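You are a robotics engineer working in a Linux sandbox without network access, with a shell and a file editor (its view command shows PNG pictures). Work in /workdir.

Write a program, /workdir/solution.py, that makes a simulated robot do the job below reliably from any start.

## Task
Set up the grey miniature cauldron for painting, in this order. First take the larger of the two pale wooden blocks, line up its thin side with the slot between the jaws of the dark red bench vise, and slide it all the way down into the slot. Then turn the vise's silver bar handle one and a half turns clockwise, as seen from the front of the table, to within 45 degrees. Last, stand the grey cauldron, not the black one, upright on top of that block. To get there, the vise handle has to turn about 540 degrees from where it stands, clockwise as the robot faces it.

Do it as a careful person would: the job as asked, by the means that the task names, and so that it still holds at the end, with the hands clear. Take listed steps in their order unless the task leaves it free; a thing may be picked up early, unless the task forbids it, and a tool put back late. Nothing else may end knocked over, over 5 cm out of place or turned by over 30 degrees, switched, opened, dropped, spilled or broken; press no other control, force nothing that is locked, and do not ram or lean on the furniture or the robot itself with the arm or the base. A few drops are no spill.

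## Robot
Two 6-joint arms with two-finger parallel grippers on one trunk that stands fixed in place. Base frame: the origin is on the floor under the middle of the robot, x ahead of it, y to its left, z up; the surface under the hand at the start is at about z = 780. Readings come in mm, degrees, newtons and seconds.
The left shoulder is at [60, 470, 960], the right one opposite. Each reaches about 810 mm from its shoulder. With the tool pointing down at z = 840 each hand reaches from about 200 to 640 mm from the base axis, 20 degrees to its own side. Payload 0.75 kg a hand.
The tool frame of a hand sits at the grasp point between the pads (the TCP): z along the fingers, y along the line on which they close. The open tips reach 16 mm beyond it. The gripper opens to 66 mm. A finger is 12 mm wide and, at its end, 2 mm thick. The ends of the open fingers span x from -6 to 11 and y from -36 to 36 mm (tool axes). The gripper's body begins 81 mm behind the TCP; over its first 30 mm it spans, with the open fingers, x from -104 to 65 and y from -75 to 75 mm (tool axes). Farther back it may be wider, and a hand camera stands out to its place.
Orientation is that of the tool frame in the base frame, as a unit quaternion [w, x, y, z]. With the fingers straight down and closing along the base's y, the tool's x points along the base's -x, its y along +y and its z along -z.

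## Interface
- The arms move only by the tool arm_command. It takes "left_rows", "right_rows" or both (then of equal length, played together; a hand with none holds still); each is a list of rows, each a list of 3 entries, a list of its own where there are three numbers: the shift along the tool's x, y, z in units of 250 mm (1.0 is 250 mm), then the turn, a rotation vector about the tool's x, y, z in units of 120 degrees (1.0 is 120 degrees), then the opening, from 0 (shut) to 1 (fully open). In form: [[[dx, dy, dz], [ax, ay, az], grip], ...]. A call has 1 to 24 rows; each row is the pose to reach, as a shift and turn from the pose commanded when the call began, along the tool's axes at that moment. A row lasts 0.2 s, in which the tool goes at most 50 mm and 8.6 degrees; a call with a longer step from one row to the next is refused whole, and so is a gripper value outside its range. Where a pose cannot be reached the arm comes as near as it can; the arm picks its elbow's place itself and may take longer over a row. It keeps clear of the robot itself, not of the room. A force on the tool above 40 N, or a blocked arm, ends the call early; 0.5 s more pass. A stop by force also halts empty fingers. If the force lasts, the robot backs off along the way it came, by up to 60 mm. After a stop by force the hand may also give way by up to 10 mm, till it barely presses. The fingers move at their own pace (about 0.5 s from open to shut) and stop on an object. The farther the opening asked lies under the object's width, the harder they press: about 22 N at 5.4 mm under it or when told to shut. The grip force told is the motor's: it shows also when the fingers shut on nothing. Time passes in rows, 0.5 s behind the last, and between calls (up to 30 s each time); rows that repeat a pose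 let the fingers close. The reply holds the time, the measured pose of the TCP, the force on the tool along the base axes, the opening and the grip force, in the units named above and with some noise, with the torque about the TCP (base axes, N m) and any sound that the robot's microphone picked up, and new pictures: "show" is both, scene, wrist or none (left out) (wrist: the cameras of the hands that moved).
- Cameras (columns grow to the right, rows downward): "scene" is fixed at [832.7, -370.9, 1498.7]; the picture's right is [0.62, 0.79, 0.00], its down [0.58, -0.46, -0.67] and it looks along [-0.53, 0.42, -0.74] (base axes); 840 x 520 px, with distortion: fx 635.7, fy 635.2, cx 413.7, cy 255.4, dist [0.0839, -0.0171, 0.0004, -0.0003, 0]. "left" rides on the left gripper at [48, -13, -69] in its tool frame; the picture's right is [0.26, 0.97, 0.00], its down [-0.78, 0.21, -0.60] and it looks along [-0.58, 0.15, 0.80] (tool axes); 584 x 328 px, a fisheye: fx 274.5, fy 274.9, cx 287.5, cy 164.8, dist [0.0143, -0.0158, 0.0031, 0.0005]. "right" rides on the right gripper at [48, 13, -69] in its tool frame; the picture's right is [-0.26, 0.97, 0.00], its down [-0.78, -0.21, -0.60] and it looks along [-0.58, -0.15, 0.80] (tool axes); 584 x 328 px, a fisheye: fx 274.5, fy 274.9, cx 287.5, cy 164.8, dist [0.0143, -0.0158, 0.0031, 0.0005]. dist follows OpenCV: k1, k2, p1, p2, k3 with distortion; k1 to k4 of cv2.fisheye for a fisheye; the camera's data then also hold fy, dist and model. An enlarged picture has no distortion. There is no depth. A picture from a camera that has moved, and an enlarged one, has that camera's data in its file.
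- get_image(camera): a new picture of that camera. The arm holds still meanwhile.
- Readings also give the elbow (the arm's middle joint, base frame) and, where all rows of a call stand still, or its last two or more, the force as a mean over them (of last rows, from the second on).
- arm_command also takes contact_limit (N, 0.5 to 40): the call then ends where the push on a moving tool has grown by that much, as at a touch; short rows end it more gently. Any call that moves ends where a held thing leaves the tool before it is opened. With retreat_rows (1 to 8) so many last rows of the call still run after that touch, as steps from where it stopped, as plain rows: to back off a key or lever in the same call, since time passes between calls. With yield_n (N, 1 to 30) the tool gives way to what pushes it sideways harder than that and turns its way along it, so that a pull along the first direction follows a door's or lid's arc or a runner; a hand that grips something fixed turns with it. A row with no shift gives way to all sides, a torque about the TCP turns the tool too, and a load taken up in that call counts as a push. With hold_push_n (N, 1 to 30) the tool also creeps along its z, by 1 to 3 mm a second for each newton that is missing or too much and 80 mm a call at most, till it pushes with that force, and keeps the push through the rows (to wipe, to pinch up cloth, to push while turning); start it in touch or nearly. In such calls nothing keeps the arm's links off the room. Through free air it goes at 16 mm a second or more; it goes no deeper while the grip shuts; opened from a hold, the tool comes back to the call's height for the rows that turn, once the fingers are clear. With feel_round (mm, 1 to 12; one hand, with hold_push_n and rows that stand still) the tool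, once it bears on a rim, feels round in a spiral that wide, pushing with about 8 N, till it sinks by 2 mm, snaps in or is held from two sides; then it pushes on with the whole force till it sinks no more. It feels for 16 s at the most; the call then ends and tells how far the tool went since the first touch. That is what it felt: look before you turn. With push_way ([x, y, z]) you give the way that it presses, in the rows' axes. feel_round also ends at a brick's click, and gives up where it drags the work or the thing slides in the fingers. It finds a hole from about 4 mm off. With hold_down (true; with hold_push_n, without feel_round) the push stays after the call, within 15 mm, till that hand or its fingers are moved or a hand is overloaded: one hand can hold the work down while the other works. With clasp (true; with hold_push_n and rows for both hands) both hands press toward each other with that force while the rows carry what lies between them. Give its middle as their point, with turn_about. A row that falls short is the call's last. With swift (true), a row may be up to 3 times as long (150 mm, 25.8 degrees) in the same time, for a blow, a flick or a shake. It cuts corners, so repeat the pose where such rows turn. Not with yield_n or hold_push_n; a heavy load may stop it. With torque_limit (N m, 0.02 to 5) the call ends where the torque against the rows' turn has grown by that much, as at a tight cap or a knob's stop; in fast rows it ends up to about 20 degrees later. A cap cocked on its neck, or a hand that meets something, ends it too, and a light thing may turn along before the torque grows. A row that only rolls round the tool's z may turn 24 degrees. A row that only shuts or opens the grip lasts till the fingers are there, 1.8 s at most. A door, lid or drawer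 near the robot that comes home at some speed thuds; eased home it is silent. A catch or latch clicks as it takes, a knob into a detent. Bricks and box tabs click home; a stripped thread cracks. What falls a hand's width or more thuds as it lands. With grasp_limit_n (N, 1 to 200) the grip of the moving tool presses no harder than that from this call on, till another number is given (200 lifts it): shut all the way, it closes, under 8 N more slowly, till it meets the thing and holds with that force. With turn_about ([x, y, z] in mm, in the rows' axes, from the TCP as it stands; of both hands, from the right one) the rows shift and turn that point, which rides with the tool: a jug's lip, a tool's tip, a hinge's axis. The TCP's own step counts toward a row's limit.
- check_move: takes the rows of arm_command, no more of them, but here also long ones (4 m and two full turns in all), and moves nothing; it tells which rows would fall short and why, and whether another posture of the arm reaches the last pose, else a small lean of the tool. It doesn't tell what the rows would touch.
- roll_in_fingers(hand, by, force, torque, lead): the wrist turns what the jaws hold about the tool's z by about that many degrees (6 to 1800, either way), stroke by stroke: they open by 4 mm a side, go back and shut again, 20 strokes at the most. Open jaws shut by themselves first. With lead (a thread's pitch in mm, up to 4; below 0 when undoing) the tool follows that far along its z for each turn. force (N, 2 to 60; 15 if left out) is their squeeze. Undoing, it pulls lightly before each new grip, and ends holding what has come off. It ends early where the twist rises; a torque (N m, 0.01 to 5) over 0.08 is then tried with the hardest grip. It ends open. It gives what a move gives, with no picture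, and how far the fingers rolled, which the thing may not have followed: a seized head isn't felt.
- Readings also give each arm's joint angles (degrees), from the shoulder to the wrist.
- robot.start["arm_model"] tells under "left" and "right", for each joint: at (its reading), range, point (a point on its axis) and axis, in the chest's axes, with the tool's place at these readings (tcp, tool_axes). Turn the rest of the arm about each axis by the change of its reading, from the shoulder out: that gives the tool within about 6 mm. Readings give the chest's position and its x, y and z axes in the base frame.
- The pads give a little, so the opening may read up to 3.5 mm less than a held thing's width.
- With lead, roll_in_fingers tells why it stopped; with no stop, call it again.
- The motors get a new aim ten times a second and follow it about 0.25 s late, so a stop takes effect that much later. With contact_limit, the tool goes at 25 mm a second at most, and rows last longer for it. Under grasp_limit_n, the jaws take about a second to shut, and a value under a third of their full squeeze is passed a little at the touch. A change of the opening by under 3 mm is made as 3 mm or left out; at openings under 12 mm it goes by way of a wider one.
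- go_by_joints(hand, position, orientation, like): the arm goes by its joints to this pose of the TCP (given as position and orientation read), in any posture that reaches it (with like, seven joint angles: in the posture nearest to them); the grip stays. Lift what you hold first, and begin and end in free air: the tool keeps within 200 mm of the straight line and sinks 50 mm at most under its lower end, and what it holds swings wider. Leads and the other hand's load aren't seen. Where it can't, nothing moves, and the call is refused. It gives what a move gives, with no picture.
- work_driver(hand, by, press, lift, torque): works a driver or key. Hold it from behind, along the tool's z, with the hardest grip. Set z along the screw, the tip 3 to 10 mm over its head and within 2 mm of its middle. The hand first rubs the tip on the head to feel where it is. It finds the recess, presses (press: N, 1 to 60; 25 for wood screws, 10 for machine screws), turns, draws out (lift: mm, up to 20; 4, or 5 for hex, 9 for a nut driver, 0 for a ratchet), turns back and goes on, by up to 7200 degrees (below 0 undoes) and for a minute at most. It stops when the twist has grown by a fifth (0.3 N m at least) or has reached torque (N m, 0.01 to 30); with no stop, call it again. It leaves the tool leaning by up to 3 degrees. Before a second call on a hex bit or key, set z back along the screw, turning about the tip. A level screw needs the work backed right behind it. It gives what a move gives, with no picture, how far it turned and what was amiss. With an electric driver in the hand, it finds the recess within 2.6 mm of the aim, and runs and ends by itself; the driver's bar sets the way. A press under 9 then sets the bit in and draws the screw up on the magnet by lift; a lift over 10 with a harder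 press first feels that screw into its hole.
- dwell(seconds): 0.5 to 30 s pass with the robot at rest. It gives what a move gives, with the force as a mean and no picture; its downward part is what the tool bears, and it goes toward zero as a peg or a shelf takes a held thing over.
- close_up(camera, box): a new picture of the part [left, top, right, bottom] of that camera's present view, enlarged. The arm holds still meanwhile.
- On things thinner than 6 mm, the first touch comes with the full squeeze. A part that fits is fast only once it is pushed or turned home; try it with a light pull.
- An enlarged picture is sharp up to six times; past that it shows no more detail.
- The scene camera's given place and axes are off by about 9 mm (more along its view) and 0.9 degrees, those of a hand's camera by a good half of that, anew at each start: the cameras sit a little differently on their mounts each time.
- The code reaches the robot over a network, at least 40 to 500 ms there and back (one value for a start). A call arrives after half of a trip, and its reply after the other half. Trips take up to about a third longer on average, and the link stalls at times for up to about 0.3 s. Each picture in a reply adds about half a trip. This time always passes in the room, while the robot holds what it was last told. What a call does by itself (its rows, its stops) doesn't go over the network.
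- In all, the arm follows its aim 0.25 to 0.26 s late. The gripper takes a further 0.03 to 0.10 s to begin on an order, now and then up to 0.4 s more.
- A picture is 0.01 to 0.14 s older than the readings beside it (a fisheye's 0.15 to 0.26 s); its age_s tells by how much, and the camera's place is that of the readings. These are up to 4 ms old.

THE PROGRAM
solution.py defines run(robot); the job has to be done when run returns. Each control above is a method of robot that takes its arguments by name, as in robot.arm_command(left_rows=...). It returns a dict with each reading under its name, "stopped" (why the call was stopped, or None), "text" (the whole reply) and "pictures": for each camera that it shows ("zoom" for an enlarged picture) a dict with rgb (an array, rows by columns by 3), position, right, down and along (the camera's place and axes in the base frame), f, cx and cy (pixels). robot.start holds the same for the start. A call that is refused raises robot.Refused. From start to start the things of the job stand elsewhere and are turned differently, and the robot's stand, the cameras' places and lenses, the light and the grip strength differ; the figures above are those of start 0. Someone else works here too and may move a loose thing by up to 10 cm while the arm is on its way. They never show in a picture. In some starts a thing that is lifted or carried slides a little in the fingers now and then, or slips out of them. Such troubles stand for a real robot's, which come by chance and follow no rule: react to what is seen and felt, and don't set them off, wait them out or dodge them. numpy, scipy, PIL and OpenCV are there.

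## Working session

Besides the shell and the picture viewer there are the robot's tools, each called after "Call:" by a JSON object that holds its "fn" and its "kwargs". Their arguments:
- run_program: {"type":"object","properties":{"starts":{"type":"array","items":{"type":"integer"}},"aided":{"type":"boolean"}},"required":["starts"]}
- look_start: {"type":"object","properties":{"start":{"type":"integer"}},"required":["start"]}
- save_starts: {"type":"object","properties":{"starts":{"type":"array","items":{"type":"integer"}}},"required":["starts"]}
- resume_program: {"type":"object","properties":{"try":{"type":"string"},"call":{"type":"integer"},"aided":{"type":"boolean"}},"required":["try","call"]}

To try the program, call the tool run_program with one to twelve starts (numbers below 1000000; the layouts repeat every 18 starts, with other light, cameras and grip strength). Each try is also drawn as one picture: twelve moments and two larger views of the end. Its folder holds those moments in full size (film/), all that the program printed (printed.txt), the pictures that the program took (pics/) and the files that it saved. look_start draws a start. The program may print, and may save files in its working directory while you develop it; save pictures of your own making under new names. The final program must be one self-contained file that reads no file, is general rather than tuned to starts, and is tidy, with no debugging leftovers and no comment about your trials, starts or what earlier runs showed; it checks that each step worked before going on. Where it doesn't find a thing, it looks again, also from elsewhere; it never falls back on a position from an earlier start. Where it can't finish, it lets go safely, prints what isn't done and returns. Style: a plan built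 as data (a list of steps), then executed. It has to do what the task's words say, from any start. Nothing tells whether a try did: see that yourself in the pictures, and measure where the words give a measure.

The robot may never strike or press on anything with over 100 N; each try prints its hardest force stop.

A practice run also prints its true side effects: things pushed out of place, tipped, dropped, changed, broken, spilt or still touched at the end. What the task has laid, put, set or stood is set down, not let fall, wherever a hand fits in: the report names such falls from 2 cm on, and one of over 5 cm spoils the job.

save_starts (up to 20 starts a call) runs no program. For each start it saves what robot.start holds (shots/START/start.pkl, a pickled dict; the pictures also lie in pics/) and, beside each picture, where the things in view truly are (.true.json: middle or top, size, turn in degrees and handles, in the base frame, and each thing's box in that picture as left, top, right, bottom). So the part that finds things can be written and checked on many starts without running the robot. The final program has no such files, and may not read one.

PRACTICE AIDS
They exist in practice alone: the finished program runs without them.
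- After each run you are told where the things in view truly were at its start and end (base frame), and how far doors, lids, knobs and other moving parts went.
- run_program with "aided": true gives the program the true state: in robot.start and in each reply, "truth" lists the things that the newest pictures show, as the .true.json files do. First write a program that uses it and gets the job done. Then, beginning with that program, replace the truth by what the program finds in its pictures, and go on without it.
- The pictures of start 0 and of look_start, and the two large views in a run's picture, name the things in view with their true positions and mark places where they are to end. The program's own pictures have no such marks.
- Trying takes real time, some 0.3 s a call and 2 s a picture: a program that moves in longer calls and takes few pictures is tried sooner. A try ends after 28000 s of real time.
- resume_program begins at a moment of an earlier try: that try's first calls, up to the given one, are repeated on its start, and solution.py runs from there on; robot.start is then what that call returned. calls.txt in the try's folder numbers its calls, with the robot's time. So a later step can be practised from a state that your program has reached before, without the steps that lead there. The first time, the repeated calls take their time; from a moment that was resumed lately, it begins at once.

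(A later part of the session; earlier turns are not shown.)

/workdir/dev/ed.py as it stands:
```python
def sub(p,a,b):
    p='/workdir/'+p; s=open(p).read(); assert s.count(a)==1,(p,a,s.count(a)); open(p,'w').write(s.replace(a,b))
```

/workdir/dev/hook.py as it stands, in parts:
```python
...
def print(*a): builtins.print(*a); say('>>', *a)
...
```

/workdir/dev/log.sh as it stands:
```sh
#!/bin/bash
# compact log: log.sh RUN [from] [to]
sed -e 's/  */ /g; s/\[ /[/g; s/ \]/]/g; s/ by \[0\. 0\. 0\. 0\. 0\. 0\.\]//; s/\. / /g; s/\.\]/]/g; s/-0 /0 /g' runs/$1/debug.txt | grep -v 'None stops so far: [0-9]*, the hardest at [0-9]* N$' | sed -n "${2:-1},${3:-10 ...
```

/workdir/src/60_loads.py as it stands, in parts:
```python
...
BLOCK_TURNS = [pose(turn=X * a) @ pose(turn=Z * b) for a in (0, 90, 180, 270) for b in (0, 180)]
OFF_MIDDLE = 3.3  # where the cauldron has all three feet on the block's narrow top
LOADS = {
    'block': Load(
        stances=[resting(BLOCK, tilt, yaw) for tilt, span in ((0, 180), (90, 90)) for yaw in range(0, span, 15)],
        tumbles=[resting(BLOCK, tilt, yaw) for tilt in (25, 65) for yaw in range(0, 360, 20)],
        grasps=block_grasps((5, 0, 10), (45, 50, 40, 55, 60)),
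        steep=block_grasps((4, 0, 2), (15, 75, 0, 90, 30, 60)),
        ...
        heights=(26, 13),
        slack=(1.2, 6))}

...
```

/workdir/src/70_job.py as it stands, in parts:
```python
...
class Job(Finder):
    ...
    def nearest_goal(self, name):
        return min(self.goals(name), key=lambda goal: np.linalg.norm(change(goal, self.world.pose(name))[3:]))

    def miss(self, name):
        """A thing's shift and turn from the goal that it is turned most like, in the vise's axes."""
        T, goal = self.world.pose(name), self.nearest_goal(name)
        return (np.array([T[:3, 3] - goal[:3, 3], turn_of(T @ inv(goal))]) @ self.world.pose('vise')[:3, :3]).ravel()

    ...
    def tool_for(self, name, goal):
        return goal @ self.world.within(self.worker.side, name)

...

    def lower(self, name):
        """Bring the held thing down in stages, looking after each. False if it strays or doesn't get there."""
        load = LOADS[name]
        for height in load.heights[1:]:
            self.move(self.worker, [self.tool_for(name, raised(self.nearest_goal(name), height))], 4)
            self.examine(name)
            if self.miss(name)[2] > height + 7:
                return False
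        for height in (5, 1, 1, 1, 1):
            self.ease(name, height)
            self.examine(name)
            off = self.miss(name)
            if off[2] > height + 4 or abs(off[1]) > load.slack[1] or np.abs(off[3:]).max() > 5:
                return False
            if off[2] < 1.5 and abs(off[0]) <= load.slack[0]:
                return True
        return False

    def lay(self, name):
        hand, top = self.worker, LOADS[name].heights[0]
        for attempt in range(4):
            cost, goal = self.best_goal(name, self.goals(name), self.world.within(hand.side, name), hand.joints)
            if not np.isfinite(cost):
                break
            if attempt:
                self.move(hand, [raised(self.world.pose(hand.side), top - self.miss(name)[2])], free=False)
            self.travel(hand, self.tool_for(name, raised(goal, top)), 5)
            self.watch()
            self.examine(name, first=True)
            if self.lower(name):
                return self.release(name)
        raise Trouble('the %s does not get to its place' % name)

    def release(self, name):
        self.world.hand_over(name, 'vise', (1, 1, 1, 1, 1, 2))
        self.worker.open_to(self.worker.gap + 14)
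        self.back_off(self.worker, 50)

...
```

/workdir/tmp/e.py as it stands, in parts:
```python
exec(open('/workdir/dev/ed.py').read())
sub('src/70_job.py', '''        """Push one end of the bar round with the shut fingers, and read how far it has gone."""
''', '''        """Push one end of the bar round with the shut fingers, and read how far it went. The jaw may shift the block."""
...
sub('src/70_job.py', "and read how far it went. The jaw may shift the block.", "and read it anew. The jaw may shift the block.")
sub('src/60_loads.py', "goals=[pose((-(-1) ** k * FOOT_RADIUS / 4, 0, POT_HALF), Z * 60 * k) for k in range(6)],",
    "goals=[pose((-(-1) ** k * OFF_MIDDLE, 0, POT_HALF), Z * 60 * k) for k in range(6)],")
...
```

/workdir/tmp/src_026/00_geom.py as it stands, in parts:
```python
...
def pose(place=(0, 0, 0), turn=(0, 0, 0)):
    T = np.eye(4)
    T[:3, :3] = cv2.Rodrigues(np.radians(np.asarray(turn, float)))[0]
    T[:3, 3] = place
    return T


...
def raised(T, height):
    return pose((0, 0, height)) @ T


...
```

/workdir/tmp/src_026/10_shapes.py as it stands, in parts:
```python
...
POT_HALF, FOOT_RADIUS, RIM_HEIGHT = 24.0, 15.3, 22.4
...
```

```bash
cd /workdir; grep -E "end lower False" runs/02[13456]_*/debug.txt | sed -e 's/  */ /g; s/\[ /[/g'; for r in 023_start46 023_start49 025_start214462 024_start6881; do echo $r; dev/log.sh $r | awk '/== lower cauldron/{f=1} f{print}' | grep -E "move|ease|end lower" | head -8; done
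```

```text
runs/023_start49/debug.txt:== end lower False [0.6 -6.2 0.8 -0.4 -0.6 -2.3]
runs/023_start53/debug.txt:== end lower False [-0. -6.2 4.3 -1.9 -0.9 -0.5]
runs/024_start2417/debug.txt:== end lower False [1.2 -6.6 5.9 -0.9 -1.8 -0.1]
runs/024_start2417/debug.txt:== end lower False [0.3 -6.8 4.8 0. -0.2 -0.7]
runs/024_start2417/debug.txt:== end lower False [1.2 -3.5 12.1 -0.7 -1.2 0.3]
runs/024_start5765/debug.txt:== end lower False [0. 6.7 -0.5 0.2 0.7 0.5]
runs/024_start5765/debug.txt:== end lower False [1. -2.2 9. -1.2 -1.2 0.5]
023_start46
 move l 3 to [633 117.9 910.2] off [-0.4 -1.5 0.2] q [29 45 58 15 38 -25] F [-23.7, 11.0, -0.4] gap 47.8 
 ease 5 [-0.2 -2.6 13.1] -> [-0.1 -4.1 4.4] in 7 F [5.7, -3.4, 6.1]
 ease 1 [0.4 -5 4.4] -> [0.1 -4.8 -0.6] in 1 F [2.9, -1.5, 6.3]
== end lower True [0.5 -5.5 -0.3 -0.4 -0.2 -0.7]
== release cauldron call 127
 move l 6 to [606.5 136.7 931.6] off [1 -1.5 1.3] q [28 36 70 19 35 -29] F [21.3, -12.8, -1.9] gap 61.7 
== end release None 
 move l 14 to [341.8 322.6 1008.7] off [-0.8 -0.9 3.8] q [31 -8 109 -5 78 32] F [12.2, -8.9, 2.0] gap 61.7 
023_start49
 move l 4 to [639.5 125.1 926.4] off [-1.1 -0.5 -0.7] q [25 43 62 33 36 -41] F [-19.9, 8.8, 0.4] gap 47.8 
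 ease 5 [-0.3 -1.3 13.9] -> [0.5 -2.4 3.8] in 9 F [-5.8, 3.7, 3.3]
 ease 1 [1.1 -3.2 4.4] -> [0.2 -5 0.3] in 3 F [5.1, -1.5, 5.7]
== end lower False [0.6 -6.2 0.8 -0.4 -0.6 -2.3]
 move l 4 to [639.4 119 938.3] off [0.3 1 -4.2] q [26 43 60 32 37 -40] F [-1.8, -0.8, -8.7] gap 47.8 
 move l 1 to [638.9 124.9 938] off [-0.2 -0.2 -3.9] q [26 43 61 29 36 -37] F [27.6, -12.2, -2.4] gap 47.8 
 move l 3 to [639.1 125.3 924.5] off [0.4 0.2 -0.2] q [27 42 63 27 32 -32] F [27.1, -11.4, -3.3] gap 47.8 
 ease 5 [0.6 -0.8 13.1] -> [0.1 -2.4 7.9] in 6 F [14.7, -6.8, 1.1]
025_start214462
 move l 4 to [634.4 118.2 908.2] off [0.1 -0.9 0.8] q [29 45 58 17 38 -25] F [-25.3, 12.1, -1.4] gap 47.8 
 ease 5 [1 -1.7 14.1] -> [-0.1 -3.8 3.2] in 6 F [-1.0, 0.5, 5.0]
 ease 1 [0.9 -4.5 3.4] -> [0.7 -2.3 0.4] in 5 F [5.8, -3.5, 5.7]
 ease 1 [1.6 -3.4 0.3] -> [0.3 -3.5 -0.7] in 3 F [1.3, 0.2, 3.0]
 ease 1 [1.4 -4.5 -0.1] -> [-0.3 -4 -0.5] in 1 F [5.7, 0.8, 4.3]
== end lower True [0.8 -5.1 -0.2 -0.3 0.2 -0.6]
== release cauldron call 145
 move l 6 to [632.8 111 943.7] off [-0.8 -0.2 -4.4] q [29 44 55 15 41 -22] F [-1.7, 1.7, -9.1] gap 61.8 
024_start6881
 move l 4 to [635.4 120.1 921.4] off [0.1 0.3 2] q [28 42 64 24 30 -32] F [-8.9, 3.8, 3.2] gap 47.9 
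 ease 5 [0.6 -0.8 15.4] -> [0 -3 3.8] in 7 F [0.4, 0.7, 5.0]
 ease 1 [0.4 -4 5] -> [0.5 -3.8 -1.2] in 2 F [4.8, -2.0, 7.9]
== end lower True [0.7 -4.9 -0.4 -0.3 -0.4 -0.1]
== release cauldron call 133
 move l 6 to [634.8 115.8 956.2] off [0.9 1 -3.7] q [28 41 61 21 35 -28] F [1.2, -1.8, -9.5] gap 61.7 
== end release None 
 move l 9 to [555.9 92.5 977.2] off [-0.4 -1.3 -1.9] q [42 45 39 -17 75 45] F [-22.3, 22.7, -7.6] gap 65.7 
```

```bash
cd /workdir; python3 - <<'E'
exec(open('/workdir/dev/ed.py').read())
import inspect
print(open('/workdir/dev/ed.py').read())
E
```

```text
def sub(p,a,b):
    p='/workdir/'+p; s=open(p).read(); assert s.count(a)==1,(p,a,s.count(a)); open(p,'w').write(s.replace(a,b))
```

```bash
cd /workdir; python3 - <<'E'
exec(open('/workdir/dev/ed.py').read())
sub('src/60_loads.py',"OFF_MIDDLE = 3.3  # where the cauldron has all three feet on the block's narrow top","OFF_MIDDLE = FOOT_RADIUS / 4  # centres the triangle of the cauldron's feet on the block's narrow top")
sub('src/60_loads.py',"slack=(1.2, 6))}","slack=(.9, 5.2))}")
sub('src/70_job.py',"    def lower(self, name):","    def lower(self, name, aside):")
sub('src/70_job.py',"self.tool_for(name, raised(self.nearest_goal(name), height))], 4)","self.tool_for(name, pose(aside + Z * height) @ self.nearest_goal(name))], 4)")
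sub('src/70_job.py',"""        hand, top = self.worker, LOADS[name].heights[0]
        for attempt in range(4):
""","""        \"\"\"Lower the held thing to a goal and let go. A new attempt allows for how the last one has drifted.\"\"\"
        hand, top, aside = self.worker, LOADS[name].heights[0], np.zeros(3)
        for attempt in range(5):
""")
sub('src/70_job.py',"""            if self.lower(name):
                return self.release(name)
""","""            if self.lower(name, aside):
                return self.release(name)
            aside = aside - self.world.pose('vise')[:3, 1] * np.clip(self.miss(name)[1] / 2, -3, 3)
""")
E
./build.sh dev
```

```text
1597 solution.py
```

Call:
{"fn": "run_program", "kwargs": {"starts": [72,73,74,75,76,77,78,79,80,81,82,83]}}

```text
start 72: the program ran to its end; ended at 278 s after 132 calls; force stops 0; side effects: none; picture: runs/027_start72/film.png
truly, at the start (base frame, mm): wooden block middle [410.0, -50.0, 800.0], turned -90.0 degrees; vise jaws top [631.0, -80.0, 810.0], turned -90.0 degrees; vise handle middle [531.0, -80.0, 824.0], turned to 0.0 degrees (shut -1440.0, open 3720.0); miniature cauldron middle [410.0, -170.0, 804.0], turned -90.0 degrees; grey cauldron bail middle [428.0, -170.0, 813.0], turned to -115.0 degrees (shut -115.0, open 115.0); wooden disc middle [538.0, 180.0, 785.0], turned -90.0 degrees; blank card tag middle [525.0, -265.0, 780.0], turned -87.0 degrees; craft stick middle [555.0, -182.0, 781.0], turned 1.0 degrees; craft stick middle [559.0, -198.0, 781.0], turned 2.0 degrees; rubber stamp middle [600.0, -250.0, 818.0], turned -85.0 degrees; craft stick middle [559.0, -166.0, 781.0], turned -1.0 degrees; craft stick middle [555.0, -150.0, 781.0], turned -2.0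 degrees; short dowel middle [600.0, 112.0, 784.0], turned 2.0 degrees; short dowel middle [606.0, 92.0, 784.0], turned -1.0 degrees; short dowel middle [612.0, 72.0, 784.0], turned -4.0 degrees; vise jaw middle [605.0, -80.0, 824.0], slid to 0.0 (shut 31.0, open -12.0)
truly, at the end (base frame, mm): wooden block middle [632.0, -79.0, 830.0], turned -90.0 degrees; vise handle middle [536.0, -80.0, 824.0], turned to 550.1 degrees (shut -1440.0, open 3720.0); miniature cauldron middle [636.0, -80.0, 874.0], turned -150.0 degrees; blank card tag middle [525.0, -265.0, 780.0], turned -87.0 degrees; wooden disc middle [538.0, 180.0, 785.0], turned -90.0 degrees; rubber stamp middle [600.0, -250.0, 818.0], turned -85.0 degrees; craft stick middle [559.0, -198.0, 781.0], turned 2.0 degrees; ink pad middle [595.0, -410.0, 788.0], turned -90.0 degrees; craft stick middle [555.0, -182.0, 781.0], turned 1.0 degrees; craft stick middle [559.0, -166.0, 781.0], turned -1.0 degrees; craft stick middle [555.0, -150.0, 781.0], turned -2.0 degrees; right outlet switch middle [590.0, -535.0, 824.0], turned to 12.0 degrees (shut -12.0, open 12.0); short dowel middle [600.0, 112.0, 784.0], turned 2.0 degrees; grey cauldron bail middle [645.0, -95.0, 883.0], turned to -115.0 degrees (shut -115.0, open 115.0); short dowel middle [606.0, 92.0, 784.0], turned -1.0 degrees; vise jaw middle [610.0, -80.0, 824.0], slid to 4.6 (shut 31.0, open -12.0)
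truly, parts that move: vise handle turns from -1440 (shut) to 3720 (open) degrees: 0 at the start, 0 to 550.1 on the way, 550.1 at the end; grey cauldron bail turns from -115 (shut) to 115 (open) degrees: -115 at the start, -115 to -115 on the way, -115 at the end; vise jaw slides from 31 (shut) to -12 (open) mm: 0 at the start, 0 to 4.6 on the way, 4.6 at the end; turntable plate turns from 0 (shut) to 360 (open) degrees: -0 at the start, -0 to -0 on the way, -0 at the end; sanding disc turns from 0 (shut) to 360 (open) degrees: 0 at the start, 0 to 0 on the way, 0 at the end; right outlet switch turns from -12 (shut) to 12 (open) degrees: 12 at the start, 12 to 12 on the way, 12 at the end
Done. The handle has turned 550 degrees.
END 278.0 calls 132 cpu 87.4

start 73: the program ran to its end; ended at 259 s after 134 calls; force stops 0; side effects: none; picture: runs/027_start73/film.png
truly, at the start (base frame, mm): wooden block middle [410.0, 150.0, 800.0], turned -90.0 degrees; vise jaws top [631.0, 120.0, 810.0], turned -90.0 degrees; vise handle middle [531.0, 120.0, 824.0], turned to 0.0 degrees (shut -1440.0, open 3720.0); miniature cauldron middle [410.0, 30.0, 804.0], turned -90.0 degrees; grey cauldron bail middle [428.0, 30.0, 813.0], turned to -115.0 degrees (shut -115.0, open 115.0); wooden disc middle [538.0, 380.0, 785.0], turned -90.0 degrees; short dowel middle [600.0, 312.0, 784.0], turned 2.0 degrees; short dowel middle [606.0, 292.0, 784.0], turned -1.0 degrees; short dowel middle [612.0, 272.0, 784.0], turned -4.0 degrees; vise jaw middle [605.0, 120.0, 824.0], slid to 0.0 (shut 31.0, open -12.0); blank card tag middle [525.0, -65.0, 780.0], turned -87.0 degrees; craft stick middle [555.0, 18.0, 781.0], turned 1.0 degrees; craft stick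 middle [559.0, 2.0, 781.0], turned 2.0 degrees; craft stick middle [559.0, 34.0, 781.0], turned -1.0 degrees; craft stick middle [555.0, 50.0, 781.0], turned -2.0 degrees; rubber stamp middle [600.0, -50.0, 818.0], turned -85.0 degrees
truly, at the end (base frame, mm): wooden block middle [632.0, 119.0, 830.0], turned -90.0 degrees; vise jaws top [631.0, 120.0, 810.0], turned -90.0 degrees; vise handle middle [536.0, 120.0, 824.0], turned to 526.2 degrees (shut -1440.0, open 3720.0); miniature cauldron middle [635.0, 116.0, 874.0], turned -35.0 degrees; wooden disc middle [538.0, 380.0, 785.0], turned -90.0 degrees; right outlet switch middle [590.0, -335.0, 824.0], turned to 12.0 degrees (shut -12.0, open 12.0); ink pad middle [595.0, -210.0, 788.0], turned -90.0 degrees; short dowel middle [600.0, 312.0, 784.0], turned 2.0 degrees; short dowel middle [606.0, 292.0, 784.0], turned -1.0 degrees; short dowel middle [612.0, 272.0, 784.0], turned -4.0 degrees; grey cauldron bail middle [645.0, 130.0, 883.0], turned to -115.0 degrees (shut -115.0, open 115.0); vise jaw middle [609.0, 120.0, 824.0], slid to 4.4 (shut 31.0, open -12.0); blank card tag middle [525.0, -65.0, 780.0], turned -87.0 degrees; craft stick middle [555.0, 50.0, 781.0], turned -2.0 degrees; rubber stamp middle [600.0, -50.0, 818.0], turned -85.0 degrees; craft stick middle [559.0, 34.0, 781.0], turned -1.0 degrees
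truly, parts that move: vise handle turns from -1440 (shut) to 3720 (open) degrees: 0 at the start, 0 to 537.9 on the way, 526.2 at the end; grey cauldron bail turns from -115 (shut) to 115 (open) degrees: -115 at the start, -115 to -115 on the way, -115 at the end; vise jaw slides from 31 (shut) to -12 (open) mm: 0 at the start, 0 to 4.5 on the way, 4.4 at the end; right outlet switch turns from -12 (shut) to 12 (open) degrees: 12 at the start, 12 to 12 on the way, 12 at the end; sanding disc turns from 0 (shut) to 360 (open) degrees: 0 at the start, 0 to 0 on the way, 0 at the end; turntable plate turns from 0 (shut) to 360 (open) degrees: -0 at the start, -0 to -0 on the way, -0 at the end; sander switch turns from -12 (shut) to 12 (open) degrees: -12 at the start, -12 to -12 on the way, -12 at the end
Done. The handle has turned 526 degrees.
END 258.7 calls 134 cpu 84.7

start 74: the program ran to its end; ended at 262 s after 141 calls; force stops 0; side effects: none; picture: runs/027_start74/film.png
truly, at the start (base frame, mm): wooden block middle [410.0, 150.0, 800.0], turned -90.0 degrees; vise jaws top [631.0, 120.0, 810.0], turned -90.0 degrees; vise handle middle [531.0, 120.0, 824.0], turned to 0.0 degrees (shut -1440.0, open 3720.0); miniature cauldron middle [410.0, 30.0, 804.0], turned -90.0 degrees; grey cauldron bail middle [428.0, 30.0, 813.0], turned to -115.0 degrees (shut -115.0, open 115.0); blank card tag middle [525.0, -65.0, 780.0], turned -87.0 degrees; wooden disc middle [538.0, 380.0, 785.0], turned -90.0 degrees; craft stick middle [555.0, 18.0, 781.0], turned 1.0 degrees; craft stick middle [559.0, 2.0, 781.0], turned 2.0 degrees; vise jaw middle [605.0, 120.0, 824.0], slid to 0.0 (shut 31.0, open -12.0); craft stick middle [555.0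, 50.0, 781.0], turned -2.0 degrees; craft stick middle [559.0, 34.0, 781.0], turned -1.0 degrees; short dowel middle [600.0, 312.0, 784.0], turned 2.0 degrees; short dowel middle [606.0, 292.0, 784.0], turned -1.0 degrees; rubber stamp middle [600.0, -50.0, 818.0], turned -85.0 degrees; short dowel middle [612.0, 272.0, 784.0], turned -4.0 degrees
truly, at the end (base frame, mm): wooden block middle [632.0, 118.0, 830.0], turned -90.0 degrees; vise jaws top [631.0, 120.0, 810.0], turned -90.0 degrees; vise handle middle [536.0, 120.0, 824.0], turned to 526.4 degrees (shut -1440.0, open 3720.0); miniature cauldron middle [637.0, 123.0, 874.0], turned -29.0 degrees; wooden disc middle [538.0, 380.0, 785.0], turned -90.0 degrees; right outlet switch middle [590.0, -335.0, 824.0], turned to 12.0 degrees (shut -12.0, open 12.0); ink pad middle [595.0, -210.0, 788.0], turned -90.0 degrees; short dowel middle [600.0, 312.0, 784.0], turned 2.0 degrees; short dowel middle [606.0, 292.0, 784.0], turned -1.0 degrees; short dowel middle [612.0, 272.0, 784.0], turned -4.0 degrees; grey cauldron bail middle [645.0, 139.0, 883.0], turned to -115.0 degrees (shut -115.0, open 115.0); vise jaw middle [609.0, 120.0, 824.0], slid to 4.4 (shut 31.0, open -12.0); blank card tag middle [525.0, -65.0, 780.0], turned -87.0 degrees; craft stick middle [555.0, 50.0, 781.0], turned -2.0 degrees; rubber stamp middle [600.0, -50.0, 818.0], turned -85.0 degrees; craft stick middle [559.0, 34.0, 781.0], turned -1.0 degrees
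truly, parts that move: vise handle turns from -1440 (shut) to 3720 (open) degrees: 0 at the start, 0 to 534.3 on the way, 526.4 at the end; grey cauldron bail turns from -115 (shut) to 115 (open) degrees: -115 at the start, -115 to -115 on the way, -115 at the end; vise jaw slides from 31 (shut) to -12 (open) mm: 0 at the start, 0 to 4.5 on the way, 4.4 at the end; right outlet switch turns from -12 (shut) to 12 (open) degrees: 12 at the start, 12 to 12 on the way, 12 at the end; sanding disc turns from 0 (shut) to 360 (open) degrees: 0 at the start, 0 to 0 on the way, 0 at the end; turntable plate turns from 0 (shut) to 360 (open) degrees: -0 at the start, -0 to -0 on the way, -0 at the end; sander switch turns from -12 (shut) to 12 (open) degrees: -12 at the start, -12 to -12 on the way, -12 at the end
Done. The handle has turned 526 degrees.
END 262.0 calls 141 cpu 84.6

start 75: the program ran to its end; ended at 2347 s after 406 calls; force stops 0; side effects: cauldron grey tipped; picture: runs/027_start75/film.png
truly, at the start (base frame, mm): wooden block middle [410.0, -50.0, 800.0], turned -90.0 degrees; vise jaws top [631.0, -80.0, 810.0], turned -90.0 degrees; vise handle middle [531.0, -80.0, 824.0], turned to 0.0 degrees (shut -1440.0, open 3720.0); miniature cauldron middle [410.0, -170.0, 804.0], turned -90.0 degrees; grey cauldron bail middle [428.0, -170.0, 813.0], turned to -115.0 degrees (shut -115.0, open 115.0); blank card tag middle [525.0, -265.0, 780.0], turned -87.0 degrees; craft stick middle [559.0, -198.0, 781.0], turned 2.0 degrees; craft stick middle [555.0, -182.0, 781.0], turned 1.0 degrees; rubber stamp middle [600.0, -250.0, 818.0], turned -85.0 degrees; craft stick middle [559.0, -166.0, 781.0], turned -1.0 degrees; craft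 stick middle [555.0, -150.0, 781.0], turned -2.0 degrees; vise jaw middle [605.0, -80.0, 824.0], slid to 0.0 (shut 31.0, open -12.0); ink pad middle [595.0, -410.0, 788.0], turned -90.0 degrees; sanding disc middle [736.0, -280.0, 860.0], turned to 0.0 degrees (shut 0.0, open 360.0); right outlet switch middle [590.0, -535.0, 824.0], turned to 12.0 degrees (shut -12.0, open 12.0); wooden disc middle [538.0, 180.0, 785.0], turned -90.0 degrees
truly, at the end (base frame, mm): wooden block middle [632.0, -80.0, 830.0], turned -90.0 degrees; vise jaws top [631.0, -80.0, 810.0], turned -90.0 degrees; vise handle middle [536.0, -80.0, 824.0], turned to 539.2 degrees (shut -1440.0, open 3720.0); miniature cauldron middle [702.0, -65.0, 806.0], turned -164.0 degrees; blank card tag middle [525.0, -265.0, 780.0], turned -87.0 degrees; wooden disc middle [538.0, 180.0, 785.0], turned -90.0 degrees; rubber stamp middle [600.0, -250.0, 818.0], turned -85.0 degrees; craft stick middle [559.0, -198.0, 781.0], turned 2.0 degrees; ink pad middle [595.0, -410.0, 788.0], turned -90.0 degrees; craft stick middle [555.0, -182.0, 781.0], turned 1.0 degrees; craft stick middle [559.0, -166.0, 781.0], turned -1.0 degrees; craft stick middle [555.0, -150.0, 781.0], turned -2.0 degrees; right outlet switch middle [590.0, -535.0, 824.0], turned to 12.0 degrees (shut -12.0, open 12.0); short dowel middle [600.0, 112.0, 784.0], turned 2.0 degrees; vise jaw middle [609.0, -80.0, 824.0], slid to 4.5 (shut 31.0, open -12.0); wooden cube middle [615.0, 515.0, 795.0], turned -105.0 degrees
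truly, parts that move: vise handle turns from -1440 (shut) to 3720 (open) degrees: 0 at the start, 0 to 539.2 on the way, 539.2 at the end; grey cauldron bail turns from -115 (shut) to 115 (open) degrees: -115 at the start, -115 to -115 on the way, -115 at the end; vise jaw slides from 31 (shut) to -12 (open) mm: 0 at the start, 0 to 4.5 on the way, 4.5 at the end; sanding disc turns from 0 (shut) to 360 (open) degrees: 0 at the start, 0 to 0 on the way, 0 at the end; right outlet switch turns from -12 (shut) to 12 (open) degrees: 12 at the start, 12 to 12 on the way, 12 at the end; turntable plate turns from 0 (shut) to 360 (open) degrees: -0 at the start, -0 to -0 on the way, -0 at the end; sander switch turns from -12 (shut) to 12 (open) degrees: -12 at the start, -12 to -12 on the way, -12 at the end
Setback: the check after "stand the grey cauldron on the block" has failed.
Setback: the cauldron is not to be seen.
Setback: the check after "find the grey cauldron" has failed.
Setback: the cauldron is not to be seen.
Setback: the check after "find the grey cauldron" has failed.
Setback: the check after "find the grey cauldron" has failed.
Setback: the check after "find the grey cauldron" has failed.
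Not done: find the grey cauldron; stand the grey cauldron on the block; take the hands clear.
END 2347.4 calls 406 cpu 2212.7

start 76: the program ran to its end; ended at 243 s after 139 calls; force stops 1, the hardest at 40 N; side effects: none; picture: runs/027_start76/film.png
truly, at the start (base frame, mm): wooden block middle [410.0, -50.0, 800.0], turned -90.0 degrees; vise jaws top [631.0, -80.0, 810.0], turned -90.0 degrees; vise handle middle [531.0, -80.0, 824.0], turned to 0.0 degrees (shut -1440.0, open 3720.0); miniature cauldron middle [410.0, -170.0, 804.0], turned -90.0 degrees; grey cauldron bail middle [428.0, -170.0, 813.0], turned to -115.0 degrees (shut -115.0, open 115.0); blank card tag middle [525.0, -265.0, 780.0], turned -87.0 degrees; craft stick middle [555.0, -182.0, 781.0], turned 1.0 degrees; craft stick middle [559.0, -198.0, 781.0], turned 2.0 degrees; craft stick middle [559.0, -166.0, 781.0], turned -1.0 degrees; craft stick middle [555.0, -150.0, 781.0], turned -2.0 degrees; rubber stamp middle [600.0, -250.0, 818.0], turned -85.0 degrees; vise jaw middle [605.0, -80.0, 824.0], slid to 0.0 (shut 31.0, open -12.0); wooden disc middle [538.0, 180.0, 785.0], turned -90.0 degrees; ink pad middle [595.0, -410.0, 788.0], turned -90.0 degrees; short dowel middle [600.0, 112.0, 784.0], turned 2.0 degrees; short dowel middle [606.0, 92.0, 784.0], turned -1.0 degrees
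truly, at the end (base frame, mm): wooden block middle [632.0, -76.0, 830.0], turned -90.0 degrees; vise jaws top [631.0, -80.0, 810.0], turned -90.0 degrees; vise handle middle [536.0, -80.0, 824.0], turned to 549.2 degrees (shut -1440.0, open 3720.0); miniature cauldron middle [636.0, -75.0, 874.0], turned -147.0 degrees; blank card tag middle [525.0, -265.0, 780.0], turned -87.0 degrees; wooden disc middle [538.0, 180.0, 785.0], turned -90.0 degrees; rubber stamp middle [600.0, -250.0, 818.0], turned -85.0 degrees; craft stick middle [559.0, -198.0, 781.0], turned 2.0 degrees; craft stick middle [555.0, -182.0, 781.0], turned 1.0 degrees; ink pad middle [595.0, -410.0, 788.0], turned -90.0 degrees; craft stick middle [559.0, -166.0, 781.0], turned -1.0 degrees; craft stick middle [555.0, -150.0, 781.0], turned -2.0 degrees; right outlet switch middle [590.0, -535.0, 824.0], turned to 12.0 degrees (shut -12.0, open 12.0); grey cauldron bail middle [646.0, -90.0, 883.0], turned to -115.0 degrees (shut -115.0, open 115.0); vise jaw middle [610.0, -80.0, 824.0], slid to 4.6 (shut 31.0, open -12.0); short dowel middle [600.0, 112.0, 784.0], turned 2.0 degrees
truly, parts that move: vise handle turns from -1440 (shut) to 3720 (open) degrees: 0 at the start, 0 to 549.2 on the way, 549.2 at the end; grey cauldron bail turns from -115 (shut) to 115 (open) degrees: -115 at the start, -115 to -115 on the way, -115 at the end; vise jaw slides from 31 (shut) to -12 (open) mm: 0 at the start, 0 to 4.6 on the way, 4.6 at the end; turntable plate turns from 0 (shut) to 360 (open) degrees: -0 at the start, -0 to -0 on the way, -0 at the end; sanding disc turns from 0 (shut) to 360 (open) degrees: 0 at the start, 0 to 0 on the way, 0 at the end; right outlet switch turns from -12 (shut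) to 12 (open) degrees: 12 at the start, 12 to 12 on the way, 12 at the end
Done. The handle has turned 549 degrees.
END 243.0 calls 139 cpu 78.4

start 77: the program ran to its end; ended at 279 s after 141 calls; force stops 0; side effects: none; picture: runs/027_start77/film.png
truly, at the start (base frame, mm): wooden block middle [410.0, 150.0, 800.0], turned -90.0 degrees; vise jaws top [631.0, 120.0, 810.0], turned -90.0 degrees; vise handle middle [531.0, 120.0, 824.0], turned to 0.0 degrees (shut -1440.0, open 3720.0); miniature cauldron middle [410.0, 30.0, 804.0], turned -90.0 degrees; grey cauldron bail middle [428.0, 30.0, 813.0], turned to -115.0 degrees (shut -115.0, open 115.0); blank card tag middle [525.0, -65.0, 780.0], turned -87.0 degrees; craft stick middle [559.0, 2.0, 781.0], turned 2.0 degrees; wooden disc middle [538.0, 380.0, 785.0], turned -90.0 degrees; craft stick middle [555.0, 18.0, 781.0], turned 1.0 degrees; rubber stamp middle [600.0, -50.0, 818.0], turned -85.0 degrees; craft stick middle [559.0, 34.0, 781.0], turned -1.0 degrees; craft stick middle [555.0, 50.0, 781.0], turned -2.0 degrees; short dowel middle [600.0, 312.0, 784.0], turned 2.0 degrees; short dowel middle [606.0, 292.0, 784.0], turned -1.0 degrees; vise jaw middle [605.0, 120.0, 824.0], slid to 0.0 (shut 31.0, open -12.0); short dowel middle [612.0, 272.0, 784.0], turned -4.0 degrees
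truly, at the end (base frame, mm): wooden block middle [632.0, 118.0, 830.0], turned -90.0 degrees; vise jaws top [631.0, 120.0, 810.0], turned -90.0 degrees; vise handle middle [536.0, 120.0, 824.0], turned to 532.3 degrees (shut -1440.0, open 3720.0); miniature cauldron middle [637.0, 120.0, 874.0], turned -28.0 degrees; wooden disc middle [538.0, 380.0, 785.0], turned -90.0 degrees; right outlet switch middle [590.0, -335.0, 824.0], turned to 12.0 degrees (shut -12.0, open 12.0); ink pad middle [595.0, -210.0, 788.0], turned -90.0 degrees; short dowel middle [600.0, 312.0, 784.0], turned 2.0 degrees; short dowel middle [606.0, 292.0, 784.0], turned -1.0 degrees; short dowel middle [612.0, 272.0, 784.0], turned -4.0 degrees; grey cauldron bail middle [645.0, 135.0, 883.0], turned to -115.0 degrees (shut -115.0, open 115.0); vise jaw middle [609.0, 120.0, 824.0], slid to 4.4 (shut 31.0, open -12.0); blank card tag middle [525.0, -65.0, 780.0], turned -87.0 degrees; craft stick middle [555.0, 50.0, 781.0], turned -2.0 degrees; rubber stamp middle [600.0, -50.0, 818.0], turned -85.0 degrees; craft stick middle [559.0, 34.0, 781.0], turned -1.0 degrees
truly, parts that move: vise handle turns from -1440 (shut) to 3720 (open) degrees: 0 at the start, 0 to 533.6 on the way, 532.3 at the end; grey cauldron bail turns from -115 (shut) to 115 (open) degrees: -115 at the start, -115 to -115 on the way, -115 at the end; vise jaw slides from 31 (shut) to -12 (open) mm: 0 at the start, 0 to 4.4 on the way, 4.4 at the end; right outlet switch turns from -12 (shut) to 12 (open) degrees: 12 at the start, 12 to 12 on the way, 12 at the end; sanding disc turns from 0 (shut) to 360 (open) degrees: 0 at the start, 0 to 0 on the way, 0 at the end; turntable plate turns from 0 (shut) to 360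 (open) degrees: -0 at the start, -0 to -0 on the way, -0 at the end; sander switch turns from -12 (shut) to 12 (open) degrees: -12 at the start, -12 to -12 on the way, -12 at the end
Done. The handle has turned 532 degrees.
END 278.6 calls 141 cpu 81.3

start 78: the program ran to its end; ended at 296 s after 158 calls; force stops 0; side effects: none; picture: runs/027_start78/film.png
truly, at the start (base frame, mm): wooden block middle [410.0, 150.0, 800.0], turned -90.0 degrees; vise jaws top [631.0, 120.0, 810.0], turned -90.0 degrees; vise handle middle [531.0, 120.0, 824.0], turned to 0.0 degrees (shut -1440.0, open 3720.0); miniature cauldron middle [410.0, 30.0, 804.0], turned -90.0 degrees; grey cauldron bail middle [428.0, 30.0, 813.0], turned to -115.0 degrees (shut -115.0, open 115.0); wooden disc middle [538.0, 380.0, 785.0], turned -90.0 degrees; blank card tag middle [525.0, -65.0, 780.0], turned -87.0 degrees; short dowel middle [600.0, 312.0, 784.0], turned 2.0 degrees; short dowel middle [606.0, 292.0, 784.0], turned -1.0 degrees; short dowel middle [612.0, 272.0, 784.0], turned -4.0 degrees; craft stick middle [555.0, 18.0, 781.0], turned 1.0 degrees; craft stick middle [559.0, 2.0, 781.0], turned 2.0 degrees; craft stick middle [559.0, 34.0, 781.0], turned -1.0 degrees; craft stick middle [555.0, 50.0, 781.0], turned -2.0 degrees; vise jaw middle [605.0, 120.0, 824.0], slid to 0.0 (shut 31.0, open -12.0); rubber stamp middle [600.0, -50.0, 818.0], turned -85.0 degrees
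truly, at the end (base frame, mm): wooden block middle [632.0, 120.0, 830.0], turned -90.0 degrees; vise jaws top [631.0, 120.0, 810.0], turned -90.0 degrees; vise handle middle [536.0, 120.0, 824.0], turned to 529.4 degrees (shut -1440.0, open 3720.0); miniature cauldron middle [636.0, 115.0, 874.0], turned -30.0 degrees; right outlet switch middle [590.0, -335.0, 824.0], turned to 12.0 degrees (shut -12.0, open 12.0); wooden disc middle [538.0, 380.0, 785.0], turned -90.0 degrees; ink pad middle [595.0, -210.0, 788.0], turned -90.0 degrees; short dowel middle [600.0, 312.0, 784.0], turned 2.0 degrees; short dowel middle [606.0, 292.0, 784.0], turned -1.0 degrees; short dowel middle [612.0, 272.0, 784.0], turned -4.0 degrees; grey cauldron bail middle [645.0, 130.0, 883.0], turned to -115.0 degrees (shut -115.0, open 115.0); blank card tag middle [525.0, -65.0, 780.0], turned -87.0 degrees; vise jaw middle [609.0, 120.0, 824.0], slid to 4.4 (shut 31.0, open -12.0); craft stick middle [555.0, 50.0, 781.0], turned -2.0 degrees; rubber stamp middle [600.0, -50.0, 818.0], turned -85.0 degrees; craft stick middle [559.0, 34.0, 781.0], turned -1.0 degrees
truly, parts that move: vise handle turns from -1440 (shut) to 3720 (open) degrees: 0 at the start, 0 to 537.6 on the way, 529.4 at the end; grey cauldron bail turns from -115 (shut) to 115 (open) degrees: -115 at the start, -115 to -115 on the way, -115 at the end; vise jaw slides from 31 (shut) to -12 (open) mm: 0 at the start, 0 to 4.5 on the way, 4.4 at the end; right outlet switch turns from -12 (shut) to 12 (open) degrees: 12 at the start, 12 to 12 on the way, 12 at the end; sanding disc turns from 0 (shut) to 360 (open) degrees: 0 at the start, 0 to 0 on the way, 0 at the end; turntable plate turns from 0 (shut) to 360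 (open) degrees: -0 at the start, -0 to -0 on the way, -0 at the end; sander switch turns from -12 (shut) to 12 (open) degrees: -12 at the start, -12 to -12 on the way, -12 at the end
Setback: the cauldron is no longer where it was.
Done. The handle has turned 529 degrees.
END 295.7 calls 158 cpu 93.1

start 79: the program ran to its end; ended at 272 s after 132 calls; force stops 0; side effects: none; picture: runs/027_start79/film.png
truly, at the start (base frame, mm): wooden block middle [410.0, -50.0, 800.0], turned -90.0 degrees; vise jaws top [631.0, -80.0, 810.0], turned -90.0 degrees; vise handle middle [531.0, -80.0, 824.0], turned to 0.0 degrees (shut -1440.0, open 3720.0); miniature cauldron middle [410.0, -170.0, 804.0], turned -90.0 degrees; grey cauldron bail middle [428.0, -170.0, 813.0], turned to -115.0 degrees (shut -115.0, open 115.0); blank card tag middle [525.0, -265.0, 780.0], turned -87.0 degrees; craft stick middle [559.0, -198.0, 781.0], turned 2.0 degrees; craft stick middle [555.0, -182.0, 781.0], turned 1.0 degrees; rubber stamp middle [600.0, -250.0, 818.0], turned -85.0 degrees; craft stick middle [559.0, -166.0, 781.0], turned -1.0 degrees; craft stick middle [555.0, -150.0, 781.0], turned -2.0 degrees; wooden disc middle [538.0, 180.0, 785.0], turned -90.0 degrees; vise jaw middle [605.0, -80.0, 824.0], slid to 0.0 (shut 31.0, open -12.0); ink pad middle [595.0, -410.0, 788.0], turned -90.0 degrees; short dowel middle [600.0, 112.0, 784.0], turned 2.0 degrees; short dowel middle [606.0, 92.0, 784.0], turned -1.0 degrees
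truly, at the end (base frame, mm): wooden block middle [632.0, -82.0, 830.0], turned -90.0 degrees; vise jaws top [631.0, -80.0, 810.0], turned -90.0 degrees; vise handle middle [536.0, -80.0, 824.0], turned to 550.4 degrees (shut -1440.0, open 3720.0); miniature cauldron middle [634.0, -87.0, 874.0], turned -152.0 degrees; blank card tag middle [525.0, -265.0, 780.0], turned -87.0 degrees; wooden disc middle [538.0, 180.0, 785.0], turned -90.0 degrees; rubber stamp middle [600.0, -250.0, 818.0], turned -85.0 degrees; craft stick middle [559.0, -198.0, 781.0], turned 2.0 degrees; craft stick middle [555.0, -182.0, 781.0], turned 1.0 degrees; ink pad middle [595.0, -410.0, 788.0], turned -90.0 degrees; craft stick middle [559.0, -166.0, 781.0], turned -1.0 degrees; craft stick middle [555.0, -150.0, 781.0], turned -2.0 degrees; right outlet switch middle [590.0, -535.0, 824.0], turned to 12.0 degrees (shut -12.0, open 12.0); grey cauldron bail middle [643.0, -103.0, 883.0], turned to -115.0 degrees (shut -115.0, open 115.0); short dowel middle [600.0, 112.0, 784.0], turned 2.0 degrees; vise jaw middle [610.0, -80.0, 824.0], slid to 4.6 (shut 31.0, open -12.0)
truly, parts that move: vise handle turns from -1440 (shut) to 3720 (open) degrees: 0 at the start, 0 to 550.4 on the way, 550.4 at the end; grey cauldron bail turns from -115 (shut) to 115 (open) degrees: -115 at the start, -115 to -115 on the way, -115 at the end; vise jaw slides from 31 (shut) to -12 (open) mm: 0 at the start, 0 to 4.6 on the way, 4.6 at the end; turntable plate turns from 0 (shut) to 360 (open) degrees: -0 at the start, -0 to -0 on the way, -0 at the end; sanding disc turns from 0 (shut) to 360 (open) degrees: 0 at the start, 0 to 0 on the way, 0 at the end; right outlet switch turns from -12 (shut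) to 12 (open) degrees: 12 at the start, 12 to 12 on the way, 12 at the end
Done. The handle has turned 550 degrees.
END 272.1 calls 132 cpu 87.4

start 80: the program ran to its end; ended at 333 s after 180 calls; force stops 0; side effects: none; picture: runs/027_start80/film.png
truly, at the start (base frame, mm): wooden block middle [410.0, 150.0, 800.0], turned -90.0 degrees; vise jaws top [631.0, 120.0, 810.0], turned -90.0 degrees; vise handle middle [531.0, 120.0, 824.0], turned to 0.0 degrees (shut -1440.0, open 3720.0); miniature cauldron middle [410.0, 30.0, 804.0], turned -90.0 degrees; grey cauldron bail middle [428.0, 30.0, 813.0], turned to -115.0 degrees (shut -115.0, open 115.0); wooden disc middle [538.0, 380.0, 785.0], turned -90.0 degrees; blank card tag middle [525.0, -65.0, 780.0], turned -87.0 degrees; short dowel middle [600.0, 312.0, 784.0], turned 2.0 degrees; craft stick middle [559.0, 2.0, 781.0], turned 2.0 degrees; craft stick middle [555.0, 18.0, 781.0], turned 1.0 degrees; short dowel middle [606.0, 292.0, 784.0], turned -1.0 degrees; rubber stamp middle [600.0, -50.0, 818.0], turned -85.0 degrees; short dowel middle [612.0, 272.0, 784.0], turned -4.0 degrees; craft stick middle [559.0, 34.0, 781.0], turned -1.0 degrees; craft stick middle [555.0, 50.0, 781.0], turned -2.0 degrees; ink pad middle [595.0, -210.0, 788.0], turned -90.0 degrees
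truly, at the end (base frame, mm): wooden block middle [632.0, 120.0, 830.0], turned -90.0 degrees; vise jaws top [631.0, 120.0, 810.0], turned -90.0 degrees; vise handle middle [536.0, 120.0, 824.0], turned to 524.3 degrees (shut -1440.0, open 3720.0); miniature cauldron middle [635.0, 122.0, 874.0], turned -27.0 degrees; wooden disc middle [538.0, 380.0, 785.0], turned -90.0 degrees; right outlet switch middle [590.0, -335.0, 824.0], turned to 12.0 degrees (shut -12.0, open 12.0); ink pad middle [595.0, -210.0, 788.0], turned -90.0 degrees; short dowel middle [600.0, 312.0, 784.0], turned 2.0 degrees; short dowel middle [606.0, 292.0, 784.0], turned -1.0 degrees; short dowel middle [612.0, 272.0, 784.0], turned -4.0 degrees; grey cauldron bail middle [643.0, 138.0, 883.0], turned to -115.0 degrees (shut -115.0, open 115.0); vise jaw middle [609.0, 120.0, 824.0], slid to 4.4 (shut 31.0, open -12.0); blank card tag middle [525.0, -65.0, 780.0], turned -87.0 degrees; craft stick middle [555.0, 50.0, 781.0], turned -2.0 degrees; rubber stamp middle [600.0, -50.0, 818.0], turned -85.0 degrees; craft stick middle [559.0, 34.0, 781.0], turned -1.0 degrees
truly, parts that move: vise handle turns from -1440 (shut) to 3720 (open) degrees: 0 at the start, 0 to 533.7 on the way, 524.3 at the end; grey cauldron bail turns from -115 (shut) to 115 (open) degrees: -115 at the start, -115 to -115 on the way, -115 at the end; vise jaw slides from 31 (shut) to -12 (open) mm: 0 at the start, 0 to 4.4 on the way, 4.4 at the end; right outlet switch turns from -12 (shut) to 12 (open) degrees: 12 at the start, 12 to 12 on the way, 12 at the end; sanding disc turns from 0 (shut) to 360 (open) degrees: 0 at the start, 0 to 0 on the way, 0 at the end; turntable plate turns from 0 (shut) to 360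 (open) degrees: -0 at the start, -0 to -0 on the way, -0 at the end; sander switch turns from -12 (shut) to 12 (open) degrees: -12 at the start, -12 to -12 on the way, -12 at the end
Done. The handle has turned 524 degrees.
END 333.1 calls 180 cpu 90.7

start 81: the program ran to its end; ended at 2570 s after 404 calls; force stops 0; side effects: cauldron grey tipped; picture: runs/027_start81/film.png
truly, at the start (base frame, mm): wooden block middle [410.0, -50.0, 800.0], turned -90.0 degrees; vise jaws top [631.0, -80.0, 810.0], turned -90.0 degrees; vise handle middle [531.0, -80.0, 824.0], turned to 0.0 degrees (shut -1440.0, open 3720.0); miniature cauldron middle [410.0, -170.0, 804.0], turned -90.0 degrees; grey cauldron bail middle [428.0, -170.0, 813.0], turned to -115.0 degrees (shut -115.0, open 115.0); wooden disc middle [538.0, 180.0, 785.0], turned -90.0 degrees; short dowel middle [600.0, 112.0, 784.0], turned 2.0 degrees; vise jaw middle [605.0, -80.0, 824.0], slid to 0.0 (shut 31.0, open -12.0); short dowel middle [606.0, 92.0, 784.0], turned -1.0 degrees; short dowel middle [612.0, 72.0, 784.0], turned -4.0 degrees; blank card tag middle [525.0, -265.0, 780.0], turned -87.0 degrees; craft stick middle [555.0, -182.0, 781.0], turned 1.0 degrees; craft stick middle [555.0, -150.0, 781.0], turned -2.0 degrees; craft stick middle [559.0, -198.0, 781.0], turned 2.0 degrees; craft stick middle [559.0, -166.0, 781.0], turned -1.0 degrees; rubber stamp middle [600.0, -250.0, 818.0], turned -85.0 degrees
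truly, at the end (base frame, mm): wooden block middle [634.0, -83.0, 830.0], turned -90.0 degrees; vise jaws top [631.0, -80.0, 810.0], turned -90.0 degrees; vise handle middle [536.0, -80.0, 824.0], turned to 539.1 degrees (shut -1440.0, open 3720.0); miniature cauldron middle [502.0, 157.0, 810.0], turned 41.0 degrees; blank card tag middle [525.0, -265.0, 780.0], turned -87.0 degrees; grey cauldron bail middle [495.0, 175.0, 808.0], turned to -115.0 degrees (shut -115.0, open 115.0); rubber stamp middle [600.0, -250.0, 818.0], turned -85.0 degrees; wooden disc middle [538.0, 180.0, 785.0], turned -90.0 degrees; craft stick middle [559.0, -198.0, 781.0], turned 2.0 degrees; craft stick middle [555.0, -182.0, 781.0], turned 1.0 degrees; ink pad middle [595.0, -410.0, 788.0], turned -90.0 degrees; craft stick middle [559.0, -166.0, 781.0], turned -1.0 degrees; craft stick middle [555.0, -150.0, 781.0], turned -2.0 degrees; vise jaw middle [609.0, -80.0, 824.0], slid to 4.5 (shut 31.0, open -12.0); short dowel middle [600.0, 112.0, 784.0], turned 2.0 degrees; craft stick middle [684.0, 288.0, 783.0], turned -43.0 degrees
truly, parts that move: vise handle turns from -1440 (shut) to 3720 (open) degrees: 0 at the start, 0 to 539.1 on the way, 539.1 at the end; grey cauldron bail turns from -115 (shut) to 115 (open) degrees: -115 at the start, -115 to -115 on the way, -115 at the end; vise jaw slides from 31 (shut) to -12 (open) mm: 0 at the start, 0 to 4.5 on the way, 4.5 at the end; turntable plate turns from 0 (shut) to 360 (open) degrees: -0 at the start, -0 to -0 on the way, -0 at the end; sanding disc turns from 0 (shut) to 360 (open) degrees: 0 at the start, 0 to 0 on the way, 0 at the end; right outlet switch turns from -12 (shut) to 12 (open) degrees: 12 at the start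, 12 to 12 on the way, 12 at the end; sander switch turns from -12 (shut) to 12 (open) degrees: -12 at the start, -12 to -12 on the way, -12 at the end
Setback: the check after "stand the grey cauldron on the block" has failed.
Setback: there is no room to take hold of the cauldron.
Setback: the cauldron is not to be seen.
Setback: the check after "find the grey cauldron" has failed.
Setback: the check after "find the grey cauldron" has failed.
Setback: the check after "find the grey cauldron" has failed.
Setback: there is no room to take hold of the cauldron.
Setback: the cauldron is not to be seen.
Setback: the check after "find the grey cauldron" has failed.
Not done: find the grey cauldron; stand the grey cauldron on the block; take the hands clear.
END 2570.2 calls 404 cpu 2321.5

start 82: the program ran to its end; ended at 311 s after 160 calls; force stops 0; side effects: none; picture: runs/027_start82/film.png
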